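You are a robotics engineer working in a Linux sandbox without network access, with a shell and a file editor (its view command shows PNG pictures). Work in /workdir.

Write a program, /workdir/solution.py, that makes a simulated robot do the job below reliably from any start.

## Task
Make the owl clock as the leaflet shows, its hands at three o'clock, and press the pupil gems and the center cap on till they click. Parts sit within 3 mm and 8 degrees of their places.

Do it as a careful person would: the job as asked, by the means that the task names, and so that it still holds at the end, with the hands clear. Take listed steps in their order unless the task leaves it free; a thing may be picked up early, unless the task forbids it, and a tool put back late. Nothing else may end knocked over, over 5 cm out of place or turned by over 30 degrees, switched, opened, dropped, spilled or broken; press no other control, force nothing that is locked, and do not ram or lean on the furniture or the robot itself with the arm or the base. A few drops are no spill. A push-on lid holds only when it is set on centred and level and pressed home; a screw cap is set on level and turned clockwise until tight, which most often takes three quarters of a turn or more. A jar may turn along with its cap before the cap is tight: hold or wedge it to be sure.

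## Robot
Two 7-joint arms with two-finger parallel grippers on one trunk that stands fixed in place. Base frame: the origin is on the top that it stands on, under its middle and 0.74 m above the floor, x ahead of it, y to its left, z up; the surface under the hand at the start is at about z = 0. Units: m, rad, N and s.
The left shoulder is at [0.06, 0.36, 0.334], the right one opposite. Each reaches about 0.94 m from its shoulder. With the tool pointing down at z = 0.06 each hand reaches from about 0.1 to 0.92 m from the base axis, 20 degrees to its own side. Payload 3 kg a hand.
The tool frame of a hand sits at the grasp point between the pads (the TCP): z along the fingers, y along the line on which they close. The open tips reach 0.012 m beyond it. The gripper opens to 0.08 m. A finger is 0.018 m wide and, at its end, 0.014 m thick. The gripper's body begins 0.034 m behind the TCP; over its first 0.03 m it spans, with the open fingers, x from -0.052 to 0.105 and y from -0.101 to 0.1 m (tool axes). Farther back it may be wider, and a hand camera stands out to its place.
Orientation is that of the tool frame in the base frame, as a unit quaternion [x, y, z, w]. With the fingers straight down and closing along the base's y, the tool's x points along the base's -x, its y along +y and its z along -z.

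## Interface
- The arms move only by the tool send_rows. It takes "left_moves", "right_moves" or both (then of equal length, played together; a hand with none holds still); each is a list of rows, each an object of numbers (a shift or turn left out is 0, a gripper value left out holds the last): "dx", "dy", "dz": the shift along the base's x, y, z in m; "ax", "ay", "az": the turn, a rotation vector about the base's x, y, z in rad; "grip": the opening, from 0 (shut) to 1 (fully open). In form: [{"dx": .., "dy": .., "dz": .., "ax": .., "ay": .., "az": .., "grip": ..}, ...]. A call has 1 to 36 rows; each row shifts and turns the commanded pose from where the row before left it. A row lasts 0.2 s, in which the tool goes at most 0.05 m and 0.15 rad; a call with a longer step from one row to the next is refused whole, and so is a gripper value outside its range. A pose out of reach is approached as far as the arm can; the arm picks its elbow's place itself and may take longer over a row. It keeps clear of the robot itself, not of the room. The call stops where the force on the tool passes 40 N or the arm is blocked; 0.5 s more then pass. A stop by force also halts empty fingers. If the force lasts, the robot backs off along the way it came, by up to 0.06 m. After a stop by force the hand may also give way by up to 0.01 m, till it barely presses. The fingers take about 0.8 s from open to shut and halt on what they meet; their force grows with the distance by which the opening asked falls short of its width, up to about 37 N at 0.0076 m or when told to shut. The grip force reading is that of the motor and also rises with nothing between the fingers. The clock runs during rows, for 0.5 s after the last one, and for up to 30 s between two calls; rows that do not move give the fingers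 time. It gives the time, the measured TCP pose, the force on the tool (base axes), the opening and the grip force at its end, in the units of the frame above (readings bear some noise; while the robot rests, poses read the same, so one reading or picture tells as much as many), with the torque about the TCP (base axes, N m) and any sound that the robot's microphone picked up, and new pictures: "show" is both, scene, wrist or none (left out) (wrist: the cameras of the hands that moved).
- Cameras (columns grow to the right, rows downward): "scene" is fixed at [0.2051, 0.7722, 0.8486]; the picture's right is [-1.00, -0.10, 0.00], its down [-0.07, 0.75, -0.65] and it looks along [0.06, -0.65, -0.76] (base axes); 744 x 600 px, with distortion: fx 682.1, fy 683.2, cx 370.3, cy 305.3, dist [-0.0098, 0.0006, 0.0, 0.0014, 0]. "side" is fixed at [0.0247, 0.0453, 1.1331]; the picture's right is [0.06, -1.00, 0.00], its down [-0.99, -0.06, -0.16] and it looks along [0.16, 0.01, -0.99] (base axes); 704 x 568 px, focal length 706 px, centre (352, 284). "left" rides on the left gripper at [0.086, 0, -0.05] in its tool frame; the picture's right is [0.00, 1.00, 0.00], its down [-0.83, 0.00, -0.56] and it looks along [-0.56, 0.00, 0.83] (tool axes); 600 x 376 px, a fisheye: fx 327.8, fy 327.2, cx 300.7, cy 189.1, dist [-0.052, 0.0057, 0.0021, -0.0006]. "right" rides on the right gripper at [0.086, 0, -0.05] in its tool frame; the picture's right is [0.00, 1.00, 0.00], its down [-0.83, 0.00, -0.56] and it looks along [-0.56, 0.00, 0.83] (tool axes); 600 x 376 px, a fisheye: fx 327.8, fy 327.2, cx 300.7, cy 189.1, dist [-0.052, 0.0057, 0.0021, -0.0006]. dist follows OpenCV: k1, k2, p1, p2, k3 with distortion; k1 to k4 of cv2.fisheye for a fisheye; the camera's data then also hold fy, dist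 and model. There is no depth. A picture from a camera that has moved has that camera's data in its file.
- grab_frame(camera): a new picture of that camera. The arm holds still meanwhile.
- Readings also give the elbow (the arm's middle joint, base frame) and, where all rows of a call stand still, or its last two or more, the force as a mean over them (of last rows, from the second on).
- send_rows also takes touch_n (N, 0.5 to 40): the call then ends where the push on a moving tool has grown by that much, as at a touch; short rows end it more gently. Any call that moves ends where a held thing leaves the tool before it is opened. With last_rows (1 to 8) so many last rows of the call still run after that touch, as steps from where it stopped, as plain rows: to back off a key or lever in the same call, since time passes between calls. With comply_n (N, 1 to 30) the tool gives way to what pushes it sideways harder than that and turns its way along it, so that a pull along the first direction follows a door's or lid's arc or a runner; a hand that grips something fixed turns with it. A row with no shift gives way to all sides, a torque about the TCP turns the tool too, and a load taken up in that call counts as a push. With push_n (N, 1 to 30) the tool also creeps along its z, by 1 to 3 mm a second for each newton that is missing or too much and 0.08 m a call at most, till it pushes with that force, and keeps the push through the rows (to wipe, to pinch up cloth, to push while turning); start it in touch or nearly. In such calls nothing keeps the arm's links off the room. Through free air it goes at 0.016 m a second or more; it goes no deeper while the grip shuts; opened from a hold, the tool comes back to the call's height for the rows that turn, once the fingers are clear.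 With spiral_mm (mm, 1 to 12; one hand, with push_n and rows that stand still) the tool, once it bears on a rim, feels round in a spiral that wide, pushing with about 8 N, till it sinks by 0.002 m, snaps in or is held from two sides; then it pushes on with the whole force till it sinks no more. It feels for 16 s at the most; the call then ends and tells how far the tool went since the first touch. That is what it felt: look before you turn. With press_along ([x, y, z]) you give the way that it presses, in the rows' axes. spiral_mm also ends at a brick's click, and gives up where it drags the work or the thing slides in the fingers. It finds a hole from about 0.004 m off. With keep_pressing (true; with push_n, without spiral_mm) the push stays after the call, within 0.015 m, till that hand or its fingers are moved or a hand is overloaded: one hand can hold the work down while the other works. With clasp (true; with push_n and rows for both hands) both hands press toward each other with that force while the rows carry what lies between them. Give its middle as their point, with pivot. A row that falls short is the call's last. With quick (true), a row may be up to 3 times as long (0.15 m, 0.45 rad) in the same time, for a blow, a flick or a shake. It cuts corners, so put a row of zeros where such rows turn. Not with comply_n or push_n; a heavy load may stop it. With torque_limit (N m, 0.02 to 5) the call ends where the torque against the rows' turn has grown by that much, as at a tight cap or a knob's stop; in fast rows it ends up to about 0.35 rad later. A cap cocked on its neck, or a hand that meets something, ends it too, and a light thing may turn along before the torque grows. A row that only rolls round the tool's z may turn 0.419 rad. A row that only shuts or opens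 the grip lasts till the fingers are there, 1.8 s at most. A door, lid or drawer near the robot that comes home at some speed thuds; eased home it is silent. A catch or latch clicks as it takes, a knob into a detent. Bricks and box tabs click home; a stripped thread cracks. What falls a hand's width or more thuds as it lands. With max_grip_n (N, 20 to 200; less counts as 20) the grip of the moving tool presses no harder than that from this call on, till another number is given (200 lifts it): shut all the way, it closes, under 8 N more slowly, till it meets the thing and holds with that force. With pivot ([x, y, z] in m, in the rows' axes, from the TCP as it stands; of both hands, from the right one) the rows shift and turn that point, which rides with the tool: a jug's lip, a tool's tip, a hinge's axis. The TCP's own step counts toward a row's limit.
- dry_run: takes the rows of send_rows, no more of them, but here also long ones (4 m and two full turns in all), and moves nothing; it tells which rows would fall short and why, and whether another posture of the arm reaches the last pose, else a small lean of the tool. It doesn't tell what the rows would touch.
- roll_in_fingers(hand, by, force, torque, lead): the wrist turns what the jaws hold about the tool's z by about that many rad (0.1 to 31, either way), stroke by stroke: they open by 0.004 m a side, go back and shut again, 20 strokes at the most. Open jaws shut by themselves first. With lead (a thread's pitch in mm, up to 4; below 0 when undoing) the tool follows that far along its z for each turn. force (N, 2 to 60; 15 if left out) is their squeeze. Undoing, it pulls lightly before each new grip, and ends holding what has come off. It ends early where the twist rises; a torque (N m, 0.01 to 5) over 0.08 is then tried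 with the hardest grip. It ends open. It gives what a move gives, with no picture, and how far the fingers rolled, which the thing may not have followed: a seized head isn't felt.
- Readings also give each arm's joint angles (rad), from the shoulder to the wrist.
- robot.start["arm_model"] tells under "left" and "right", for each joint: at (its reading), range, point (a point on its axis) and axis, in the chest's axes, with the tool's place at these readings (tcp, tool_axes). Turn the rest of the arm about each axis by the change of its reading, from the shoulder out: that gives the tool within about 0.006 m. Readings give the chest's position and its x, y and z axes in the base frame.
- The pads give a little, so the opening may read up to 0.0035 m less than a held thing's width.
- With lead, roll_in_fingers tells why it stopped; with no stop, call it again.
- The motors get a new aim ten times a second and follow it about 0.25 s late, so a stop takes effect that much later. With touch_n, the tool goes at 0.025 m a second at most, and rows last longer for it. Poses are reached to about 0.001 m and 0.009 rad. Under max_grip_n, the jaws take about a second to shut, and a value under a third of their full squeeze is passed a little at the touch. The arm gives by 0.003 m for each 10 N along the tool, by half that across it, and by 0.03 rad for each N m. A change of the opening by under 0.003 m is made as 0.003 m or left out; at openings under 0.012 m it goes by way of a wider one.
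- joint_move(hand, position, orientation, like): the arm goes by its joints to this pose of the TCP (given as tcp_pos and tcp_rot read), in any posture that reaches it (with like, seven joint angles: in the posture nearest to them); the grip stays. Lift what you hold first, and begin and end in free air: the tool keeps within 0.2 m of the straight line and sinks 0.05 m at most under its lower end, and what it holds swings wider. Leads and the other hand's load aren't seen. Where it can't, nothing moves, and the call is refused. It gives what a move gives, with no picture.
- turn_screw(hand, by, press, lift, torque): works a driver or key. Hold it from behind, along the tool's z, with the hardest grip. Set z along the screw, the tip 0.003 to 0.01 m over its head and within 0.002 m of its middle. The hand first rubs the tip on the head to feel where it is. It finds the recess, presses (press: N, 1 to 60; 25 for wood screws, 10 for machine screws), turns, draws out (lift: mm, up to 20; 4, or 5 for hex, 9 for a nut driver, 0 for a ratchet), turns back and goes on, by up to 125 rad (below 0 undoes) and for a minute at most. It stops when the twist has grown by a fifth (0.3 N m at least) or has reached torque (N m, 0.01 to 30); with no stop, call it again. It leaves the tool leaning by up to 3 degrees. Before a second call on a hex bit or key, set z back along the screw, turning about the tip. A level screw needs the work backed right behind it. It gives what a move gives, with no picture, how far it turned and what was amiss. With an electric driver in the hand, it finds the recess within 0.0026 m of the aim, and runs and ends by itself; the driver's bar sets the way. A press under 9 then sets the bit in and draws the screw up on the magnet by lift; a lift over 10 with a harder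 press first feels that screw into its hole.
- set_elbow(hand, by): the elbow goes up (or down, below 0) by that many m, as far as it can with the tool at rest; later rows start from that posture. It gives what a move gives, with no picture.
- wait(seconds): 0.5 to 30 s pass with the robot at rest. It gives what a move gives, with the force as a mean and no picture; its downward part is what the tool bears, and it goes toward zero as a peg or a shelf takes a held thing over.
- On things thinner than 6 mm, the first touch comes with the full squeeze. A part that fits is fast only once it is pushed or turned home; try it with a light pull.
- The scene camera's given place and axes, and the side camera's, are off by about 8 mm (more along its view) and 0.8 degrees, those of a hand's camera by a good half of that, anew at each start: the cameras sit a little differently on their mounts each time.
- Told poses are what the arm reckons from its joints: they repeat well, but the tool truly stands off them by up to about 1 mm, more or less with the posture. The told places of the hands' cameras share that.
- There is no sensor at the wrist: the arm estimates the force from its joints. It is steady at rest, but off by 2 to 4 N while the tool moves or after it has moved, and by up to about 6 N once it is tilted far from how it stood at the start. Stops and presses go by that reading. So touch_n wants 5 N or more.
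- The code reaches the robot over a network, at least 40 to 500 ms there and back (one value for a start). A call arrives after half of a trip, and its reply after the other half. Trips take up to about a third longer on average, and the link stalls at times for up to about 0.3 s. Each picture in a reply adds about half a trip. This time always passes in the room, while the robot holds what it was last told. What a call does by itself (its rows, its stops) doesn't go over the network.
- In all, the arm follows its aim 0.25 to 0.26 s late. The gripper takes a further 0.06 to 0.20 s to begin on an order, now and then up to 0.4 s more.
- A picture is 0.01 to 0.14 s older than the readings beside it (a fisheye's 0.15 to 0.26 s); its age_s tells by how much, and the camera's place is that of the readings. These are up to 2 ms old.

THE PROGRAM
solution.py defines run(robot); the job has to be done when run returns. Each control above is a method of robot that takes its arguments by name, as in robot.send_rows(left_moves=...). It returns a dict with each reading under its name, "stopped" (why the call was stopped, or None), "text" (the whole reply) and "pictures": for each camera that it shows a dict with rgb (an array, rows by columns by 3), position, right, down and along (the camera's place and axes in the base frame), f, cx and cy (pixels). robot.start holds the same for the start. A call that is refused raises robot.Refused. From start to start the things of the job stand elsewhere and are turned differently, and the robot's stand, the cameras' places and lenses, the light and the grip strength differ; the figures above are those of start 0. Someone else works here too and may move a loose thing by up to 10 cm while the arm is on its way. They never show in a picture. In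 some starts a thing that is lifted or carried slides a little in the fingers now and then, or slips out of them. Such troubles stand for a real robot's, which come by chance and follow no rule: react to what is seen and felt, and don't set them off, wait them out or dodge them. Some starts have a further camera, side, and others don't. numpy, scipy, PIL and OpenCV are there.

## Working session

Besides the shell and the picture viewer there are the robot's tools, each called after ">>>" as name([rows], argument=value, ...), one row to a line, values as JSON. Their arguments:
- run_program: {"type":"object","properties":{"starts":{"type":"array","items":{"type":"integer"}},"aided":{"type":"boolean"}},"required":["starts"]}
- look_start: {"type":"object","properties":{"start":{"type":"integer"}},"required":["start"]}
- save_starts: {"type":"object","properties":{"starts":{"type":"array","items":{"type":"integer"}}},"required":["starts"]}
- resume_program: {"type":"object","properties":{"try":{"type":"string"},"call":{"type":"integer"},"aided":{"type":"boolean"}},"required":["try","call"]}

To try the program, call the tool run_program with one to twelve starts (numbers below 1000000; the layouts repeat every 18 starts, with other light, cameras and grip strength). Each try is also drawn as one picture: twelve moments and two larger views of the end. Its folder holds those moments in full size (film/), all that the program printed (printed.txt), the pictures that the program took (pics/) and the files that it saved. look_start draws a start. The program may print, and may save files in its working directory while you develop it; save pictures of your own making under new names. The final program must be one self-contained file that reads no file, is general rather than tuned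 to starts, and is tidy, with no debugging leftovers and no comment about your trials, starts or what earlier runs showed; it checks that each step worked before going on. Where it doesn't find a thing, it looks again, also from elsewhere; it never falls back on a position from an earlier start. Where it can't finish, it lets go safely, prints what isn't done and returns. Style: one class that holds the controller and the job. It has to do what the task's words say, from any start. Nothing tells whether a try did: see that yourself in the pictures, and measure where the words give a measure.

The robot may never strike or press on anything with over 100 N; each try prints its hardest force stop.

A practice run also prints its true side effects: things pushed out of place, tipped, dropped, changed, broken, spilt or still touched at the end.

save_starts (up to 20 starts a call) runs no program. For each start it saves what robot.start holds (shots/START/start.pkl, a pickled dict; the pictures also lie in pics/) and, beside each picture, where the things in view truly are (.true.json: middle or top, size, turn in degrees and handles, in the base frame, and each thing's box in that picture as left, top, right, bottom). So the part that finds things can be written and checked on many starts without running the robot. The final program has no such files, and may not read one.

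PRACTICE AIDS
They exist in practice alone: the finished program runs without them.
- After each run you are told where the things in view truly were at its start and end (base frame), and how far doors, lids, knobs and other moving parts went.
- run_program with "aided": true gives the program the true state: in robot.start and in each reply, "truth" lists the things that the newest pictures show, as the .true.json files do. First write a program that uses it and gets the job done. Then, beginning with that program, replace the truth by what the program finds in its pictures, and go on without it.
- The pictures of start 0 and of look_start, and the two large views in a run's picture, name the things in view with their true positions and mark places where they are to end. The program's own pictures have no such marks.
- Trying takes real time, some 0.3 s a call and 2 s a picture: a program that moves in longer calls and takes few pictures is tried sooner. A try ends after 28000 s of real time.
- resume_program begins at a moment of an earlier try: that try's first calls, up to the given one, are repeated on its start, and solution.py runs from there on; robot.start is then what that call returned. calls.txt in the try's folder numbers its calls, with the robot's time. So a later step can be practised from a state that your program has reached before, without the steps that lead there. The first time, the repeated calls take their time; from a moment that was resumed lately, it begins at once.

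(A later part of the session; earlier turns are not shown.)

```bash
cd /workdir && cat src/50_arm.py src/60_move.py src/70_see.py
```

```text
    # ------------------------------------------------------------------ the arms' geometry

    @staticmethod
    def balls(start, end, count, radius):
        return [(*centre, radius) for centre in np.linspace(start, end, count)]

    @staticmethod
    def other(hand):
        return HANDS[hand == "left"]

    def arm_model(self, hand):
        """Joint axes of an arm, and balls that cover its links."""
        told = self.robot.start["arm_model"][hand]
        chest = np.array(self.robot.start["chest position"])
        point, axis = np.array(told["point"]) + chest, np.array(told["axis"])
        axis /= np.linalg.norm(axis, axis=1)[:, None]
        tool = self.pose(told["tcp"] + chest, Rotation.from_matrix(np.array(told["tool_axes"]).T).as_matrix())
        shoulder, upper, elbow, wrist = point[1:5]
        fore = axis[4] * np.sign(axis[4] @ (wrist - elbow))
        x, y = shoulder[:2]

        def on_tool(start, end, count, radius):
            return self.balls(*self.placed(tool, [start, end]), count, radius)

        links = {
            0: self.balls(shoulder - 0.065 * axis[1], shoulder + 0.065 * axis[1], 3, 0.06),
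            2: self.balls(0.7 * shoulder + 0.3 * upper, upper, 4, 0.06)
            + self.balls(elbow - 0.055 * axis[3], elbow + 0.055 * axis[3], 3, 0.058),
            4: self.balls(wrist - 0.35 * fore, wrist - 0.2 * fore, 3, 0.06)
            + self.balls(wrist - 0.13 * fore, wrist, 3, 0.045),
            5: self.balls(wrist - 0.07 * axis[5], wrist + 0.07 * axis[5], 3, 0.05)
            + on_tool((0, 0, -0.215), (0, 0, -0.215), 1, 0.055),
            6: on_tool((0, 0, -0.17), (0, 0, -0.125), 2, 0.048) + on_tool((0, -0.07, -0.068), (0, 0.07, -0.068), 5, 0.036)
            + on_tool((0.055, 0, -0.11), (0.092, 0, -0.06), 3, 0.024),
        }
        base = (self.balls((x, y, 0.1), (x, y, 0.27), 4, 0.06) + self.balls((x, y, 0.02), (x - 0.08, y, 0.06), 2, 0.078)
                + self.balls((x - 0.11, y - 0.05, 0), (x - 0.11, y + 0.05, 0), 2, 0.045))
        return Record(point=point, axis=axis, tool=tool, rest=np.array(told["at"]), range=np.array(told["range"]),
                      balls=np.vstack(list(links.values())), base=np.array(base),
                      link=np.concatenate([[joint] * len(balls) for joint, balls in links.items()]))

    def link_poses(self, hand, angles):
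        """How far each link has moved from its start, for many postures at once: turns and shifts."""
        arm = self.arms[hand]
        turn, shift, turns, shifts = np.tile(np.eye(3), (len(angles), 1, 1)), np.zeros((len(angles), 3)), [], []
        for joint in range(7):
            own = Rotation.from_rotvec((angles[:, joint] - arm.rest[joint])[:, None] * arm.axis[joint]).as_matrix()
            shift = shift + np.einsum("nij,nj->ni", turn, arm.point[joint] - own @ arm.point[joint])
            turn = turn @ own
            turns.append(turn)
            shifts.append(shift)
        return np.stack(turns, 1), np.stack(shifts, 1)

    def tool_at(self, hand, angles):
        turns, shifts = self.link_poses(hand, angles[None])
        return self.pose(shifts[0, 6], turns[0, 6]) @ self.arms[hand].tool

    def solve(self, hand, poses, angles, steps=40):
        """Joint angles for many tool poses, by damped steps from the given ones, and which of them arrive."""
        arm = self.arms[hand]
        low, high = arm.range[:, 0] + 0.05, arm.range[:, 1] - 0.05
        for _ in range(steps):
            turns, shifts = self.link_poses(hand, angles)
            tip = turns[:, 6] @ arm.tool[:3, 3] + shifts[:, 6]
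            twist = Rotation.from_matrix(poses[:, :3, :3] @ (turns[:, 6] @ arm.tool[:3, :3]).transpose(0, 2, 1))
            error = np.c_[poses[:, :3, 3] - tip, 0.3 * twist.as_rotvec()]
            axes = np.einsum("nkij,kj->nki", turns, arm.axis)
            levers = tip[:, None] - np.einsum("nkij,kj->nki", turns, arm.point) - shifts
            slope = np.concatenate([np.cross(axes, levers), 0.3 * axes], 2)
            pull = np.einsum("nki,ni->nk", slope, error)
            slope *= ~((angles <= low) & (pull < 0) | (angles >= high) & (pull > 0))[..., None]
            step = (slope @ np.linalg.solve(slope.transpose(0, 2, 1) @ slope + 3e-4 * np.eye(6), error[..., None]))[..., 0]
            angles = np.clip(angles + step / np.maximum(1, 2 * np.abs(step).max(1))[:, None], low, high)
        return angles, np.linalg.norm(error, axis=1) < MM

    def covering(self, hand, angles):
        """The balls that cover an arm (x, y, z, radius), for many postures."""
        arm = self.arms[hand]
        turns, shifts = self.link_poses(hand, angles)
        centres = np.einsum("nkij,kj->nki", turns[:, arm.link], arm.balls[:, :3]) + shifts[:, arm.link]
        return np.concatenate([centres, np.tile(arm.balls[:, 3:], (len(angles), 1, 1))], 2)

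    def clearance(self, hand, angles, idle=None, floor=-0.03):
        """The arm's distance from the robot, the leaflet, the walls and the level `floor`, for many postures."""
        def gap(these, those):
            apart = np.linalg.norm(these[:, :, None, :3] - those[..., None, :, :3], axis=-1)
            return (apart - these[:, :, None, 3] - those[..., None, :, 3]).min((1, 2))

        arm, partner = self.arms[hand], self.other(hand)
        balls = self.covering(hand, angles).astype(np.float32)
        idle = self.joints(partner) if idle is None else idle
        mast = (self.balls((0, 0, 0.025), (0, 0, 0.025), 1, 0.05) + self.balls((0.05, 0, 0.088), (-0.08, 0, 0.088), 5, 0.028)
                + self.balls((0, 0, 0.12), (-0.13, 0, 0.83), 16, 0.026) + self.balls((-0.13, -0.08, 0.88), (-0.13, 0.08, 0.88), 3, 0.07))
        around = np.vstack([mast, self.arms[partner].base, self.covering(partner, idle[None])[0]]).astype(np.float32)
        x, y, z, radius = balls.transpose(2, 0, 1)
        leaflet = np.maximum(0.808 * (LEAFLET_FOOT - x) + 0.589 * z, np.maximum(self.leaflet[0] - y, y - self.leaflet[1]))
        walls = np.minimum(np.minimum(ROOM_DEPTH - x, y - self.wall), np.maximum(SHELF_FRONT - x, SHELF_BOTTOM - z))
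        room = np.minimum(np.minimum(leaflet, walls) + 0.02, z - floor) - radius
        return np.min([gap(balls[:, arm.link > 0], around), gap(balls[:, arm.link >= 4], arm.base),
                       gap(balls[:, arm.link >= 5], balls[:, arm.link <= 2]), room[:, arm.link > 0].min(1)], 0)

    def rest_posture(self, hand):
        """The arm drawn up and turned away from the work, as far as the wall lets it."""
        for away in (-1.2, -0.8, -0.4, -0.15, 0.0):
            angles = np.array([away, -0.6, 0.0, 2.6, 0.0, 1.14, -np.pi / 2])
            balls = self.covering(hand, angles[None])[0]
            if (balls[:, 1] - balls[:, 3]).min() > self.wall + 0.05:
                break
        return angles

    def strain(self, hand, angles):
        """How awkward postures are: twisted, near a joint's end, or near something."""
        arm = self.arms[hand]
        spare = np.minimum(angles - arm.range[:, 0], arm.range[:, 1] - angles)
        room = self.clearance(hand, angles, self.rest_posture(self.other(hand)))
        cost = (angles ** 2 @ [0.03, 0.05, 0.2, 0, 0.15, 0, 0.01] + 4 * np.maximum(0.25 - spare, 0).sum(1)
                + 70 * np.maximum(0.055 - room, 0))
        return np.where(room > 0.018, cost, np.inf)

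    def postures(self, hand, poses, seeds=8):
        """The easiest posture for each tool pose, and its strain: infinite where there is none."""
        arm, count = self.arms[hand], len(poses)
        poses = np.repeat(poses, seeds, 0)
        side = arm.axis[0, 2]
        bearing = np.arctan2(*(poses[:, :3, 3] - arm.point[0]).T[1::-1])
        roll = side * (bearing - np.arctan2(-poses[:, 0, 1], poses[:, 1, 1]))
        start = np.tile([0.0, 0.2, 0.0, 2.4, 0.0, 0.5, 0.0], (len(poses), 1))
        start[:, 0], start[:, 6] = side * bearing, (roll + 1.25 * np.pi) % (2 * np.pi) - 1.25 * np.pi
        spread = np.tile(np.linspace(0, 1.3, seeds), count)[:, None] * [0.8, 0.4, 1, 0.2, 1.6, 0.4, 1.6]
        angles, arrived = self.solve(hand, poses, np.clip(start + spread * self.random.normal(size=start.shape), *arm.range.T))
        cost = np.full(len(poses), np.inf)
        if arrived.any():
            cost[arrived] = self.strain(hand, angles[arrived])
        best = cost.reshape(count, seeds).argmin(1) + seeds * np.arange(count)
        return angles[best], cost[best]

    # ------------------------------------------------------------------ moving

    def tool(self, hand):
        return self.pose(self.state[hand + "_tcp_pos"], Rotation.from_quat(self.state[hand + "_tcp_rot"]).as_matrix())

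    def joints(self, hand):
        return np.array(self.state[hand + "_joint angles"])

    def opening(self, hand):
        return self.state[hand + "_opening"]

    def note(self, reply):
        """Keeps a call's readings, and whether a click was heard."""
        self.state = reply
        self.clicked |= any(sound in str(reply.get("heard")) for sound in ("snap", "click"))

    def rows(self, hand, goal, stride=0.04):
        """Rows that lead the commanded pose straight to the goal."""
        way = self.offset(self.aim[hand], goal)
        count = int(min(36, max(np.linalg.norm(way[:3]) / stride, np.linalg.norm(way[3:]) / 0.12) + 1))
        return [dict(zip(("dx", "dy", "dz", "ax", "ay", "az"), map(float, way / count)))] * count

    def send(self, hand, rows, goal=None, **options):
        """Plays rows; true if they ran through and the tool stands at the goal."""
        self.note(self.robot.send_rows(**{hand + "_moves": rows}, **options))
        arrived = (goal is not None and not self.state["stopped"]
                   and np.linalg.norm(self.offset(self.tool(hand), goal) * [1, 1, 1, 0.1, 0.1, 0.1]) < 4 * MM)
        self.aim[hand] = goal if arrived else self.tool(hand)
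        return arrived

    def glide(self, hand, goal, stride=0.04, **options):
        return self.send(hand, self.rows(hand, goal, stride), goal, **options)

    def jaws(self, hand, width, **options):
        self.send(hand, [{"grip": float(np.clip(width / FULL_OPENING, 0, 1))}], self.aim[hand], **options)

    def route(self, hand, goal):
        """Postures that lead the arm to the goal on clear straight lines in joint space, or None."""
        start = self.joints(hand)
        ends = np.array([start, goal])
        lifted = [self.moved(self.tool_at(hand, angles), shift) for angles in ends
                  for shift in ((0, 0, 0.06), (0.05, 0, 0.15), (0.12, 0, 0.1))]
        near = self.solve(hand, np.array(lifted), np.repeat(ends, 3, 0))[0]
        between = start + (goal - start) * self.random.uniform(0, 1, (150, 7)) + self.random.normal(0, 0.4, (150, 7)) - [0, 0.3, 0, 0.3, 0, 0, 0]
        nodes = np.vstack([ends, near, np.clip(between, *(self.arms[hand].range + [0.1, -0.1]).T)])
        room = self.clearance(hand, nodes, floor=0.05)
        needed = min(0.03, room[0] - 0.004, room[1] - 0.004)
        nodes = nodes[room > needed]
        length = np.linalg.norm((nodes[:, None] - nodes) * [1, 1, 1, 1, 0.5, 0.5, 0.2], axis=2) + 0.5
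        lowest = min(TRAVEL_HEIGHT, self.tool(hand)[2, 3], self.tool_at(hand, goal)[2, 3]) - 0.012
        for _ in range(300):
            distance, previous = shortest_path(length, indices=1, return_predecessors=True)
            if np.isinf(distance[0]):
                break
            path = [0]
            while path[-1] != 1:
                path.append(previous[path[-1]])
            for a, b in zip(path, path[1:]):
                line = np.linspace(nodes[a], nodes[b], int(12 * length[a, b]))
                turns, shifts = self.link_poses(hand, line)
                height = (turns[:, 6] @ self.arms[hand].tool[:3, 3] + shifts[:, 6])[:, 2]
                if self.clearance(hand, line, floor=0.05).min() < needed or height.min() < lowest:
                    length[a, b] = length[b, a] = np.inf
                    break
            else:
                return nodes[path[1:]]
        return None

    def swing(self, hand, goal):
        """Takes the arm to a posture through free air; false if the robot finds no way there."""
        for _ in range(3):
            path = self.route(hand, goal)
            if path is None:
                continue
            try:
                for node in path:
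                    start = self.joints(hand)
                    pieces = int(np.abs((node - start) * [1, 1, 1, 1, 0.7, 0.7, 0.2]).max() / 1.1) + 1
                    for angles in np.linspace(start, node, pieces + 1)[1:]:
                        pose = self.tool_at(hand, angles)
                        self.note(self.robot.joint_move(
                            hand=hand, position=pose[:3, 3].tolist(), like=angles.tolist(),
                            orientation=Rotation.from_matrix(pose[:3, :3]).as_quat().tolist()))
                        self.aim[hand] = self.tool(hand) if self.state["stopped"] else pose
                        if self.state["stopped"]:
                            return False
                return True
            except self.robot.Refused:
                continue
        return False

    def rise(self, hand):
        """Lifts the tool straight up to the height at which it travels."""
        if self.aim[hand][2, 3] < TRAVEL_HEIGHT - 0.005:
            self.glide(hand, self.moved(self.aim[hand], UP * (TRAVEL_HEIGHT - self.aim[hand][2, 3])), 0.025)

    def park(self, hand):
        self.rise(hand)
        if np.abs(self.joints(hand) - self.rest_posture(hand)).max() > 0.3:
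            self.swing(hand, self.rest_posture(hand))

    def reach(self, way):
        """Brings an arm to the posture in which a way begins, with the other arm parked; remembers a failure."""
        self.park(self.other(way.hand))
        self.active = way.hand
        self.rise(way.hand)
        arrived = self.swing(way.hand, way.above)
        if not arrived and (self.held is None or self.holding()):
            self.failures.append((way.hand, way.pose))
        return arrived

    # ------------------------------------------------------------------ pictures

    def snap(self, hand):
        """A picture from a hand's camera, once the arm has settled."""
        self.note(self.robot.wait(seconds=0.5))
        return self.picture(self.robot.grab_frame(camera=hand)["pictures"][hand], hand, self.tool(hand), self.opening(hand))

    def picture(self, told, hand, tool, opening):
        axes = Rotation.from_matrix(np.array([told["right"], told["down"], told["along"]]).T).as_matrix()
        rgb = cv2.GaussianBlur(np.asarray(told["rgb"], np.float32), (0, 0), 0.6)
        rim = (rgb.max(2) < 2).astype(np.uint8)
        rim[:3] = rim[-3:] = rim[:, :3] = rim[:, -3:] = 1
        return Record(rgb=rgb, rim=rim, hand=hand, tool=tool, opening=opening, told=self.pose(told["position"], axes),
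                      focal=np.array([told["f"], told["fy"]]), middle=np.array([told["cx"], told["cy"]]),
                      bend=np.r_[told["dist"][::-1], 1.0])

    def camera(self, picture):
        """The camera's pose, put right by what is known of its mount."""
        mount = self.mount[picture.hand]
        return picture.told @ self.pose(mount[:3], self.turn(*mount[3:]))

    def project(self, picture, points):
        camera = self.camera(picture)
        local = (points - camera[:3, 3]) @ camera[:3, :3]
        radius = np.hypot(local[..., 0], local[..., 1]) + 1e-12
        angle = np.minimum(np.arctan2(radius, local[..., 2]), 1.7)
        return local[..., :2] * (angle * np.polyval(picture.bend, angle ** 2) / radius)[..., None] * picture.focal + picture.middle

    def rays(self, picture, pixels):
        """Unit directions, in base axes, in which the camera sees these pixels."""
        flat = (pixels - picture.middle) / picture.focal
        angle = bent = np.linalg.norm(flat, axis=-1, keepdims=True) + 1e-12
        for _ in range(6):
            angle = bent / np.polyval(picture.bend, angle ** 2)
        return np.concatenate([flat / bent * np.sin(angle), np.cos(angle)], -1) @ self.camera(picture)[:3, :3].T

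    @staticmethod
    def sample(image, pixels):
        return cv2.remap(image, pixels.astype(np.float32), None, cv2.INTER_LINEAR)

    def hulls(self, picture, solids, pose):
        """The outline of each convex solid: its corners in space and in the picture."""
        for solid in solids:
            corners = self.placed(pose, solid)
            pixels = self.project(picture, corners)
            order = cv2.convexHull(pixels.astype(np.float32), returnPoints=False)[:, 0]
            yield corners[order], pixels[order]

    def shadow(self, picture, solids, pose, margin=0):
        """The pixels that these solids cover, with a margin in pixels."""
        mask = np.zeros(picture.rgb.shape[:2], np.uint8)
        for _, pixels in self.hulls(picture, solids, pose):
            outline = np.round(8 * pixels).astype(np.int32)
            cv2.fillConvexPoly(mask, outline, 1, shift=3)
            if margin:
                cv2.polylines(mask, [outline], True, 1, 2 * margin, shift=3)
        return mask

    def cue(self, picture, look, rgb):
        """How much these colours have this look: dark, light, coloured, paler than wood, or like a kind of part."""
        rgb = np.log(rgb * self.gains[picture.hand] + 6)
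        if look in ("dark", "light"):
            return rgb.mean(-1) * (1.5 if look == "light" else -1.5)
        chroma = rgb @ CHROMA
        if look == "coloured":
            return np.linalg.norm(chroma, axis=-1)
        if look == "pale":
            return -3.5 * np.clip(chroma[..., 0], 0.1, 0.5)
        hue, spread, least, full = COLOURS[look]
        off = (np.degrees(np.arctan2(chroma[..., 1], chroma[..., 0])) - hue + 180) % 360 - 180
        return np.clip((np.linalg.norm(chroma, axis=-1) - least) / (full - least), 0, 1) * np.clip(2 - np.abs(off) / spread, 0, 1)

    def blind(self, picture):
        """The pixels that show the camera's own fingers, or nothing."""
        return self.shadow(picture, self.fingers(picture.opening), picture.tool, 4) | picture.rim

    def contour(self, picture, model, pose, blind):
        """Points on the visible outlines of a model's layers, with their outward normals in the picture."""
        facing = self.camera(picture)[:3, 3] - pose[:3, 3]
        facing = pose[:3, 2] @ facing / np.linalg.norm(facing)
        for look, solids in model[::-1]:
            if np.ptp(solids[0][:, 2]) == 0 and facing < 0.3:
                continue
            points, normals = [], []
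            for corners, pixels in self.hulls(picture, solids, pose):
                sides = np.roll(pixels, -1, 0) - pixels
                length = np.linalg.norm(sides, axis=1)
                ends = np.cumsum(length)
                along = np.linspace(0, ends[-1], int(ends[-1] / max(2.0, ends[-1] / 120)) + 2)[1:-1]
                side = np.searchsorted(ends, along)
                share = ((ends[side] - along) / length[side])[:, None]
                points.append(share * corners[side] + (1 - share) * corners[(side + 1) % len(corners)])
                normals.append(sides[side, ::-1] * [1, -1] / length[side, None])
            points, normals = np.vstack(points), np.vstack(normals)
            if len(points):
                pixels, own = self.project(picture, points), self.shadow(picture, solids, pose)
                clear = self.sample(1 - blind, pixels[None])[0] > self.sample(own, (pixels + 2.5 * normals)[None])[0]
                if clear.any():
                    yield look, points[clear], normals[clear], pixels[clear]
            blind = blind | self.shadow(picture, solids, pose, 2)

    def edges(self, picture, model, pose, reach, blind):
        """For each outline point: its place, its normal, and where along that the edge is seen (or nan)."""
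        steps = np.arange(-reach - 1.5, reach + 2, 0.5)
        found = [np.zeros((0, 6))]
        for look, points, normals, pixels in self.contour(picture, model, pose, blind):
            profile = self.sample(picture.rgb, pixels[:, None] + steps[:, None] * normals[:, None])
            cue = self.cue(picture, look, profile)
            slope = np.linalg.norm(profile[:, 2:] - profile[:, :-2], axis=2)
            before, peak, after = slope[:, 1:-3], slope[:, 2:-2], slope[:, 3:-1]
            rise = cue[:, :-6] - cue[:, 6:]
            score = np.where((peak >= before) & (peak > after) & (rise > 0.25), rise * np.sqrt(peak), 0)
            best = np.arange(len(score)), (score / (1 + (steps[3:-3] / reach) ** 2)).argmax(1)
            shift = steps[3:-3][best[1]] + 0.25 * (before - after)[best] / np.minimum((before + after - 2 * peak)[best], -1e-6)
            found.append(np.c_[points, normals, np.where(score[best] > 0, shift + (pixels * normals).sum(1), np.nan)])
        found = np.vstack(found)
        return found[:, :3], found[:, 3:5], found[:, 5]

    def fit(self, model, pose, pictures, slack, reaches=(10, 5, 3, 2), cover=None, axes=np.eye(3), calibrate=False):
        """Moves a model till its outlines lie on the pictures' edges.

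        `slack` is how far it may be off, along and about `axes`; `cover` gives for each picture the pixels that other
        things hide. Returns the pose, the share of the outline that is borne out and the number of points that are.
        """
        start, count = pose, len(pictures)
        frame = np.kron(np.eye(2), axes)
        stiffness = np.diag(np.r_[np.zeros(6), (MOUNT_SLACK if calibrate else np.full(6, 1e-7)) ** -2.0,
                                  np.tile([(0.3 * MM) ** -2] * 3 + [0.2 ** -2], count)])
        stiffness[:6, :6] = frame @ np.diag(np.asarray(slack, float) ** -2) @ frame.T
        extra = np.zeros((count, 4))
        hidden = [self.blind(picture) | (cover[k] if cover else 0) for k, picture in enumerate(pictures)]
        for reach in reaches:
            seen = []
            for k, picture in enumerate(pictures):
                shifted = self.moved(pose, extra[k, :3])
                points, normals, edge = self.edges(picture, model, shifted, reach, hidden[k])
                seen.append((self.placed(np.linalg.inv(shifted), points), normals, edge))
            for _ in range(3):
                mount = self.mount[pictures[0].hand]
                curvature = stiffness.copy()
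                pull = -stiffness @ np.r_[self.offset(start, pose), mount * calibrate, extra.ravel()]
                misses = []
                for k, (picture, (points, normals, edge)) in enumerate(zip(pictures, seen)):
                    points, camera = self.placed(pose, points) + extra[k, :3], self.camera(picture)
                    along = (self.project(picture, points + 1e-5 * np.eye(4, 3)[:, None]) * normals).sum(2)
                    gradient, miss = (along[:3] - along[3]).T / 1e-5, np.nan_to_num(edge - along[3] - extra[k, 3], nan=1e3)
                    slope = np.zeros((len(points), len(pull)))
                    slope[:, :12] = np.c_[gradient, np.cross(points - pose[:3, 3], gradient), -gradient @ picture.told[:3, :3],
                                          -np.cross(points - camera[:3, 3], gradient) @ picture.told[:3, :3]]
                    slope[:, 12 + 4 * k:16 + 4 * k] = np.c_[gradient, np.ones(len(points))]
                    weight = 2 / (1 + (miss / (0.4 * reach)) ** 2) ** 2
                    curvature += slope.T * weight @ slope
                    pull += slope.T @ (weight * miss)
                    misses.append(miss)
                step = np.linalg.solve(curvature, pull)
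                pose, extra = self.moved(pose, step[:3], step[3:6]), extra + step[12:].reshape(count, 4)
                self.mount[pictures[0].hand] = mount + step[6:12] * calibrate
        good = np.abs(np.concatenate(misses)) < 1.0
        return Record(pose=pose, support=good.sum() / max(len(good), 1), points=good.sum(), misses=misses, extra=extra)
```

```bash
cd /workdir && cat src/75_find.py src/80_plan.py
```

```text
    # ------------------------------------------------------------------ finding things

    def spread_over(self, pictures, look, points):
        """The pictures' mean cue at a grid of points; where none shows a point, the mean of all."""
        total, count = np.zeros((2, *points.shape[:2]), np.float32)
        for picture in pictures:
            pixels = self.project(picture, points)
            shown = self.sample(1 - self.blind(picture), pixels)
            total += shown * self.cue(picture, look, self.sample(picture.rgb, pixels))
            count += shown
        return np.where(count > 0, total / np.maximum(count, 1), total.sum() / max(count.sum(), 1))

    def spot(self, model, level, pictures, headings):
        """Where a large flat thing is, roughly, by matching its plan with the pictures."""
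        cell, corner = 3 * MM, np.array([-0.05, -0.6])
        grid = np.dstack([*(np.mgrid[:250, :430] * cell + corner[:, None, None]), np.full((250, 430), level)])
        seen, best = self.spread_over(pictures, model[0][0], grid), []
        for heading in headings:
            pose = self.pose(axes=self.turn(z=heading))
            extent = self.placed(pose, np.vstack(model[0][1]))[:, :2]
            low, shape = extent.min(0) - 0.015, (np.ptp(extent, axis=0) / cell + 10).astype(int)
            plan = sum(sign * self.plan_view(solids, pose, cell, low, shape).astype(np.float32)
                       for sign, (_, solids) in zip((1, -1), model))
            _, match, _, at = cv2.minMaxLoc(cv2.matchTemplate(seen, plan, cv2.TM_CCOEFF_NORMED))
            best.append((match, self.moved(pose, [*(corner + cell * np.array(at[::-1]) - low), level])))
        return max(best, key=lambda option: option[0])[1]

    def cover(self, picture, height, but=None):
        """The pixels in which things that stand higher than `height` may hide something."""
        mask = np.zeros_like(picture.rim)
        for part in self.parts:
            pose = picture.tool @ part.hold if part is self.held else part.pose
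            if part is not but and pose[2, 3] + 8 * MM > height:
                mask |= self.shadow(picture, part.kind.solids, pose, 3)
        if self.owl is not None and self.owl[2, 3] - 5 * MM > height:
            mask |= self.shadow(picture, self.body[0][1], self.owl, 3)
        return mask

    def fit_owl(self, pictures, pose, reaches=(10, 5, 3, 2)):
        """Measures the owl's pose anew; false if the pictures don't show it there."""
        cover = [self.cover(picture, DIAL_TOP) for picture in pictures]
        fit = self.fit(self.body, self.laid(pose, DIAL_TOP), pictures, FLAT * [1, 1, 2, 1, 1, 1], reaches, cover)
        if fit.support > 0.55 and fit.points > 80:
            self.owl = fit.pose
            for part in self.parts:
                part.pose = self.owl @ self.seat(part.step) if part.step else part.pose
        return self.owl is fit.pose

    def fit_part(self, part, pose, pictures, slack, reaches=(10, 5, 3, 2), axes=np.eye(3)):
        cover = [self.cover(picture, pose[2, 3] + 4 * MM, part) for picture in pictures]
        slack = slack * ([1, 1, 1, 0.3, 0.3, 0.01] if part.kind.round else 1)
        return self.fit(part.kind.model, pose, pictures, slack, reaches, cover, axes)

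    def spot_owl(self, picture):
        pose = self.spot(self.body, DIAL_TOP, [picture], np.radians(np.arange(-180, 180, 10)))
        return self.fit_owl([picture], pose, (14, 8, 5, 3, 2))

    def spot_board(self, pictures):
        """Measures the board and the leaflet's ends, and takes the board's colour to balance the cameras."""
        slab = [self.solid(self.box(-160, 160, -330, 330), 0)]
        model = [("pale", slab)]
        pose = self.spot(model, BOARD_TOP, pictures, [0.0])
        cover = [self.cover(picture, 0) for picture in pictures]
        self.board = Record(solids=slab, pose=self.fit(model, pose, pictures, FLAT * [1, 1, 0.1, 1, 1, 0.1], cover=cover).pose)
        self.wall = self.board.pose[1, 3] - WALL_DISTANCE
        y, z = np.meshgrid(np.arange(-0.7, 0.8, 0.005), [0.02, 0.035, 0.05, 0.065])
        pale = self.spread_over(pictures, "pale", np.dstack([LEAFLET_FOOT + 0.008 + z / LEAFLET_SLOPE, y, z])).mean(0)
        run = np.convolve(pale - pale.mean(), np.ones(round(LEAFLET_WIDTH / 0.005)), "same")
        middle = y[0, np.where(np.abs(y[0] - self.board.pose[1, 3]) < 0.15, run, -np.inf).argmax()]
        self.leaflet = middle + np.array([-1, 1]) * (LEAFLET_WIDTH / 2 + 0.01)

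    def balance(self, picture):
        """Sets a camera's colour gains so that the board round the owl has its usual colour."""
        pixels = self.project(picture, self.placed(self.board.pose, self.solid(self.circle(125, count=200), 0)))[None]
        shown = self.sample(1 - (self.blind(picture) | self.cover(picture, 0)), pixels) > 0
        if shown.sum() > 20:
            white = np.median(self.sample(picture.rgb, pixels)[shown], 0) / BOARD_COLOUR
            self.gains[picture.hand] = white.mean() / white

    def blobs(self, picture, kind, but=None):
        """Patches of a kind's colour and about its size that no other known thing accounts for."""
        cue = self.cue(picture, kind.look, picture.rgb)
        if kind.look == "dark":
            cue -= cv2.morphologyEx(cue, cv2.MORPH_OPEN, np.ones((75, 75))) + 0.6
        known = self.blind(picture) | self.cover(picture, 0 if kind.look == "dark" else DIAL_TOP, but)
        known |= self.shadow(picture, self.body[-1][1], self.owl, 3)
        for part in self.parts:
            if part is not but and part is not self.held:
                known |= self.shadow(picture, part.kind.solids, part.pose, 2)
        count, labels, stats, middles = cv2.connectedComponentsWithStats((cue > 0.5).astype(np.uint8) & ~known)
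        lens, found = self.camera(picture)[:3, 3], []
        for label, ray in zip(range(1, count), self.rays(picture, middles[1:])):
            reach = (lens[2] - 0.012) / max(-ray[2], 1e-3)
            place, size = lens + reach * ray, stats[label, 4] * (reach / picture.focal[0]) ** 2 / kind.area
            if 0.35 < size < 2.2 and reach < 0.7 and -0.1 < place[0] < LEAFLET_FOOT + 0.01 and place[1] > self.wall:
                mask = labels == label
                if kind.look != "dark" or self.cue(picture, "coloured", np.median(picture.rgb[mask], 0)) < 0.5:
                    found.append(Record(picture=picture, mask=mask.astype(np.uint8), lens=lens, ray=ray, place=place))
        return found

    def level(self, place):
        """The height of the table or the board at a place."""
        local = self.placed(np.linalg.inv(self.board.pose), place)
        return BOARD_TOP if (np.abs(local[:2]) < self.board.solids[0].max(0)[:2]).all() else 0.0

    def recognise(self, kind, blobs, but=None):
        """The pose that best explains these blobs of one part: lying flat, unless it clearly lies otherwise."""
        across = [np.eye(3) - np.outer(blob.ray, blob.ray) for blob in blobs]
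        middle = np.linalg.solve(sum(across) + 0.01 * np.outer(UP, UP), sum(a @ b.lens for a, b in zip(across, blobs)) + 0.01 * 0.012 * UP)
        leans = [(0, 0)] + [(0.4, 0), (-0.4, 0), (0, 0.4), (0, -0.4), (0.9, 0), (-0.9, 0), (1.57, 0), (-1.57, 0)] * (len(blobs) > 1)
        headings = np.radians(np.arange(0, 180 if kind.round else 360, 12))
        turns = np.array([self.turn(z=heading) @ self.turn(*lean) for lean in leans for heading in headings])
        misfit = np.zeros(len(turns))
        for blob in blobs:
            pixels = self.project(blob.picture, middle + (kind.cloud - kind.middle) @ turns.transpose(0, 2, 1)).astype(np.float32)
            outline = max(cv2.findContours(blob.mask, cv2.RETR_EXTERNAL, cv2.CHAIN_APPROX_NONE)[0], key=len)[:, 0]
            outline = outline[::len(outline) // 40 + 1].astype(np.float32)
            misfit += self.sample(cv2.distanceTransform(1 - blob.mask, cv2.DIST_L2, 3), pixels).mean(1)
            misfit += np.sqrt(((pixels[:, :, None] - outline) ** 2).sum(3).min(1)).mean(1)
        pictures = [blob.picture for blob in blobs]
        cover = [self.cover(picture, middle[2] - 2 * MM, but) for picture in pictures]

        def best(order, tries, flat):
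            fits, tried = [], []
            for turn in turns[order]:
                if len(fits) < tries and all(np.trace(turn.T @ other) < 2.7 for other in tried):
                    tried.append(turn)
                    pose = self.pose(middle - turn @ kind.middle, turn)
                    pose[2, 3] = self.level(middle) if flat else pose[2, 3]
                    fits.append(self.fit(kind.model, pose, pictures, FLAT if flat else ANY_WAY, (8, 5, 3, 2), cover))
                    fits[-1].flat = flat
            return max(fits, key=lambda fit: fit.support)

        flat = best(np.argsort(misfit[:len(headings)]), 1 if kind.round else 3, True)
        if len(blobs) == 1 or flat.support > 0.93:
            return flat
        free = best(np.argsort(misfit), 4, False)
        if self.lean(free.pose) < 0.04:
            free.pose, free.flat = self.laid(free.pose, free.pose[2, 3]), True
        return free if free.support > flat.support + (0.15 if kind.round else 0.06) else flat

    def shows(self, picture, part):
        """How much of a part's colour is where it is believed to be, or nan if that place isn't well in view."""
        clear = self.shadow(picture, part.kind.model[0][1], part.pose)
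        whole = clear.sum()
        clear &= ~(self.blind(picture) | self.cover(picture, part.pose[2, 3] + 4 * MM, part))
        if clear.sum() < max(0.7 * whole, 150):
            return np.nan
        cue = self.cue(picture, part.kind.look, picture.rgb[clear > 0])
        if part.kind.look == "dark":
            around = self.shadow(picture, part.kind.solids, part.pose, 12) > clear
            cue -= np.percentile(self.cue(picture, "dark", picture.rgb[around]), 20) + 0.4
        return (cue > 0.4).mean()

    def notice(self, picture, least=0.4):
        """Forgets loose parts that have left their place, and takes in missing ones that the picture shows."""
        for part in [part for part in self.parts if not part.step and part is not self.held]:
            if self.shows(picture, part) < 0.15:
                self.forget(part)
        for name, kind in self.kinds.items():
            if self.missing(name):
                fits = [self.recognise(kind, [blob]) for blob in self.blobs(picture, kind)[:6]]
                for fit in sorted(fits, key=lambda fit: -fit.support)[:self.missing(name)]:
                    if fit.support > least * (1 + self.doubts(fit.pose)):
                        self.parts.append(Record(name=name, kind=kind, pose=fit.pose, flat=True, step=None))

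    def doubts(self, pose):
        """How often a part was looked for in vain at about this place."""
        return sum(np.linalg.norm(place - pose[:3, 3]) < 0.02 for place in self.doubted)

    def missing(self, name):
        return sum(step.name == name for step in STEPS) - sum(part.name == name for part in self.parts)

    def loose(self, name):
        return [part for part in self.parts if part.name == name and not part.step]

    def forget(self, part):
        self.parts = [other for other in self.parts if other is not part]

    # ------------------------------------------------------------------ choosing a grasp

    def seat(self, step):
        """Where a step's part belongs, in the owl's frame."""
        return self.pose(np.array(step.place) * MM, self.turn(z=np.radians(step.turn)))

    @staticmethod
    def stances(heading, pitch, roll=0.0):
        """Tool poses at the origin, fingers down, turned by these angles; a pitch above 0 lifts the camera."""
        angles = np.column_stack(np.broadcast_arrays(heading, roll, pitch))
        poses = np.tile(np.eye(4), (len(angles), 1, 1))
        poses[:, :3, :3] = Rotation.from_euler("ZXY", angles).as_matrix() @ DOWN
        return poses

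    def terrain(self, middle, but=None, cell=MM, half=0.18):
        """A map of the heights round a place, with all that is known but one part."""
        corner, shape = middle[:2] - half, (round(2 * half / cell),) * 2
        x, y = np.mgrid[:shape[0], :shape[1]] * cell + corner[:, None, None]
        heights = np.where((y > self.leaflet[0]) & (y < self.leaflet[1]), np.maximum(x - LEAFLET_FOOT, 0) * LEAFLET_SLOPE, 0)
        things = [(self.board.solids, self.board.pose)] + [(solids, self.owl) for _, solids in (self.body[0], *self.body[-2:])]
        for solids, pose in things + [(part.kind.solids, part.pose) for part in self.parts if part is not but]:
            for solid in solids:
                heights = np.maximum(heights, self.plan_view([solid], pose, cell, corner, shape) * self.placed(pose, solid)[:, 2].max())
        return Record(corner=corner, cell=cell, heights=heights.astype(np.float32))

    def headroom(self, terrain, poses, points, margin):
        """For each pose, the least height of these points over all that lies within a margin of them."""
        size = 2 * round(margin / terrain.cell) + 1
        heights = cv2.dilate(terrain.heights, cv2.getStructuringElement(cv2.MORPH_ELLIPSE, (size, size)))
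        points = points @ poses[:, :3, :3].transpose(0, 2, 1) + poses[:, None, :3, 3]
        cells = np.clip(np.round((points[..., :2] - terrain.corner) / terrain.cell).astype(int), 0, len(heights) - 1)
        return (points[..., 2] - heights[cells[..., 0], cells[..., 1]]).min(1)

    def gripper_room(self, terrain, poses, widths):
        """How far the gripper could sink from each pose, with its fingers round a part of that width."""
        across = [-9, -4.5, 0, 4.5, 9]
        finger = np.vstack([self.lattice(across, [-3, 1, 5, 9, 12], [TIP / MM]), self.lattice(across, [-3, 8, 18], [-10]),
                            self.lattice([-11, 0, 11], [0, 14, 27], [-32])]) * MM
        fingers = finger + (np.reshape(widths, (-1, 1, 1)) / 2 + JAW_GAP) * np.array([0, 1, 0])
        body = np.vstack([self.lattice(np.linspace(-32, 32, 5), np.linspace(-101, 101, 14), [-34]),
                          self.lattice([-52], [-40, -20, 0, 20, 40], [-55]), self.lattice([72, 88, 105], [-20, 0, 20], [-36])]) * MM
        return np.minimum(self.headroom(terrain, poses, np.concatenate([fingers, fingers * [1, -1, 1]], 1), 2 * MM),
                          self.headroom(terrain, poses, body, 7 * MM) - 4 * MM)

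    def grasps(self, part):
        """Ways to hold a part where it lies, cheapest first; an exact one holds it truly enough to set it on its seat."""
        kind = part.kind
        walls = self.placed(part.pose, np.concatenate([kind.walls, kind.walls[:, ::-1]]))
        levellings = [0] if part.flat else [0, 0.35, 0.7]
        grip, pitch, slide, levelling = self.lattice(range(len(walls)), PITCHES, np.array([0, 4, -4, 7, -7]) * MM, levellings).T
        walls = walls[grip.astype(int)]
        span = walls[:, 1, 0] - walls[:, 0, 0]
        widths = np.linalg.norm(span, axis=1)
        slant, heading = np.arcsin(np.clip(span[:, 2] / widths, -1, 1)), np.arctan2(-span[:, 0], span[:, 1])
        poses = self.stances(heading, pitch, slant * (1 - levelling))
        corner = np.c_[np.sign(pitch) * -PAD * np.minimum(np.abs(pitch) / 0.8, 1) + slide, 0 * pitch, np.full(len(grip), TIP)]
        depth = np.maximum(WALL / 2 - TIP_GAP - PAD * np.abs(np.sin(pitch)) * (1 - np.abs(pitch)), 0.6 * WALL * np.sin(self.lean(part.pose)))
        poses[:, :3, 3] = walls.mean((1, 2)) - UP * depth[:, None] - np.einsum("nij,nj->ni", poses[:, :3, :3], corner)
        poses[:, 2, 3] += np.maximum(0.8 * TIP_GAP - self.gripper_room(self.terrain(part.pose[:3, 3], part), poses, widths), 0)

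        def local(points):
            return (points - poses[:, None, :3, 3]) @ poses[:, :3, :3]

        pad = local(walls.reshape(len(grip), -1, 3))
        held = ((np.abs(pad[..., 0]) < PAD) & (pad[..., 2] < TIP - MM)).reshape(len(grip), 2, -1).mean(2).min(1)
        skin = np.abs(local(self.placed(part.pose, kind.skin)) - [0, 0, TIP - 0.03])
        fouled = ((skin[..., 0] < PAD + 1.2 * MM) & (skin[..., 2] < 0.0305) & (skin[..., 1] > widths[:, None] / 2 + 3.5 * MM)).any(1)
        true = grip % len(kind.walls) < kind.true_grips
        costs = 1.5 * np.abs(pitch) + 150 * np.abs(slide) + 5 * np.maximum(0.7 - held, 0) + np.abs(slant) * (1 + 4 * levelling) + ~true
        costs[fouled | (held < 0.35) | (np.abs(slant) > 0.7)] = np.inf
        best = costs.reshape(-1, len(levellings)).argmin(1) + np.arange(0, len(grip), len(levellings))
        best = best[np.argsort(costs[best])][:np.isfinite(costs[best]).sum()]
        exact = true & (np.abs(pitch) < 0.31) & (np.abs(slide) < 5 * MM) & part.flat
        return [Record(pose=poses[k], width=widths[k], cost=costs[k], exact=exact[k],
                       hold=np.linalg.inv(poses[k]) @ self.moved(part.pose, (0, 0, 0), -slant[k] * levelling[k] * self.turn(z=heading[k])[:, 0]))
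                for k in best]

    def ways(self, hand, options):
        """The options (each with a tool pose and a cost) that an arm can come straight down to, easiest first."""
        if not options:
            return []
        poses = np.array([option.pose for option in options])
        low, strain = self.postures(hand, poses)
        poses[:, 2, 3] = np.maximum(poses[:, 2, 3] + 0.06, TRAVEL_HEIGHT)
        high, arrived = self.solve(hand, poses, low, 15)
        strain = np.where(arrived, np.maximum(strain, self.strain(hand, high)), np.inf)
        ways = [Record(**vars(option), hand=hand, above=high[k], total=option.cost + strain[k] + self.setbacks(hand, option.pose))
                for k, option in enumerate(options) if np.isfinite(strain[k])]
        return sorted(ways, key=lambda way: way.total)

    def seatings(self, part, grasp, step):
        """Tool poses that set a part, held so, on its seat."""
        seat = self.owl @ self.seat(step)
        poses = np.array([seat @ self.pose(axes=self.turn(z=turn)) @ np.linalg.inv(grasp.hold) for turn in (HEADINGS if part.kind.round else [0])])
        room = self.gripper_room(self.terrain(seat[:3, 3], part), poses, grasp.width)
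        return [Record(pose=pose, cost=0.1 * (1 + pose[0, 0])) for pose in poses[room > 0.2 * TIP_GAP]]

    def clearings(self, part):
        """A few roomy places on the board, in easy reach, where the part can be laid down, with their maps."""
        terrain = self.terrain(self.board.pose[:3, 3], part, 4 * MM, 0.36)
        room = cv2.distanceTransform((np.abs(terrain.heights - self.board.pose[2, 3]) < MM).astype(np.uint8), cv2.DIST_L2, 5) * 4 * MM
        x, y = np.mgrid[:len(room), :len(room)] * 4 * MM + terrain.corner[:, None, None]
        reach = np.linalg.norm(part.kind.skin, axis=1).max()
        worth, places = np.minimum(room, reach + 0.035) - 0.15 * np.abs(x - 0.33) - 0.04 * np.abs(y), []
        for _ in range(2):
            at = np.unravel_index(worth.argmax(), worth.shape)
            places.append(np.array([x[at], y[at], self.board.pose[2, 3]]))
            worth[np.hypot(x - x[at], y - y[at]) < 0.08] = -1
        return [(place, self.terrain(place, part)) for place in places]

    def layings(self, part, grasp, step, clearings):
        """Tool poses that lay a part, held so, on the board: face up if it can be, and turned much as on the owl."""
        heading, pitch = self.lattice(HEADINGS, PITCHES).T
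        poses = self.stances(heading, pitch)
        lying = poses @ grasp.hold
        lean = np.arccos(np.clip(lying[:, 2, 2], -1, 1))
        askew = np.abs(np.angle(np.exp(1j * (np.arctan2(lying[:, 1, 0], lying[:, 0, 0]) - self.heading(self.owl @ self.seat(step))))))
        costs = 3 * lean + 5 * (lean > 0.9) + 0.3 * np.abs(pitch) + 0.2 * askew * (not part.kind.round) + 0.1 * (1 + poses[:, 0, 0])
        lowest = (part.kind.skin @ lying[:, 2, :3].T).min(0) + lying[:, 2, 3]
        options = []
        for place, terrain in clearings:
            poses[:, :3, 3] = place - np.c_[lying[:, :2, 3], lowest]
            drop = -np.minimum(self.gripper_room(terrain, poses, grasp.width) - 0.3 * TIP_GAP,
                               self.headroom(terrain, poses @ grasp.hold, part.kind.skin, 8 * MM))
            options += [Record(pose=self.moved(poses[k], UP * drop[k]), cost=costs[k] + 200 * drop[k]) for k in np.flatnonzero(drop < 7 * MM)]
        return sorted(options, key=lambda option: option.cost)[:16]

    def plan(self, part, step, detour):
        """The easiest grasp that takes the part to its seat or, at the cost `detour`, to a better place on the board."""
        grasps, clearings, best, least = self.grasps(part), self.clearings(part), None, np.inf
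        for batch in (grasps[first:first + 24] for first in range(0, len(grasps), 24)):
            picks = [way for hand in HANDS if batch[0].cost < least for way in self.ways(hand, batch)]
            for pick in sorted(picks, key=lambda pick: pick.total + 0.3 * (pick.hand != self.active))[:8]:
                for final in (True, False)[not pick.exact:]:
                    cost = pick.total + 0.3 * (pick.hand != self.active) + detour * (not final)
                    if cost + 0.15 < least:
                        options = self.seatings(part, pick, step) if final else self.layings(part, pick, step, clearings)
                        cost += min((way.total for way in self.ways(pick.hand, options)), default=np.inf)
                        if cost < least:
                            best, least = Record(**vars(pick), final=final), cost
        return best

    def setbacks(self, hand, pose):
        """An added cost for poses like those that this arm failed to reach."""
        return 3 * sum(arm == hand and np.linalg.norm(self.offset(failed, pose) * [1, 1, 1, 0.15, 0.15, 0.15]) < 0.04
                       for arm, failed in self.failures)
```

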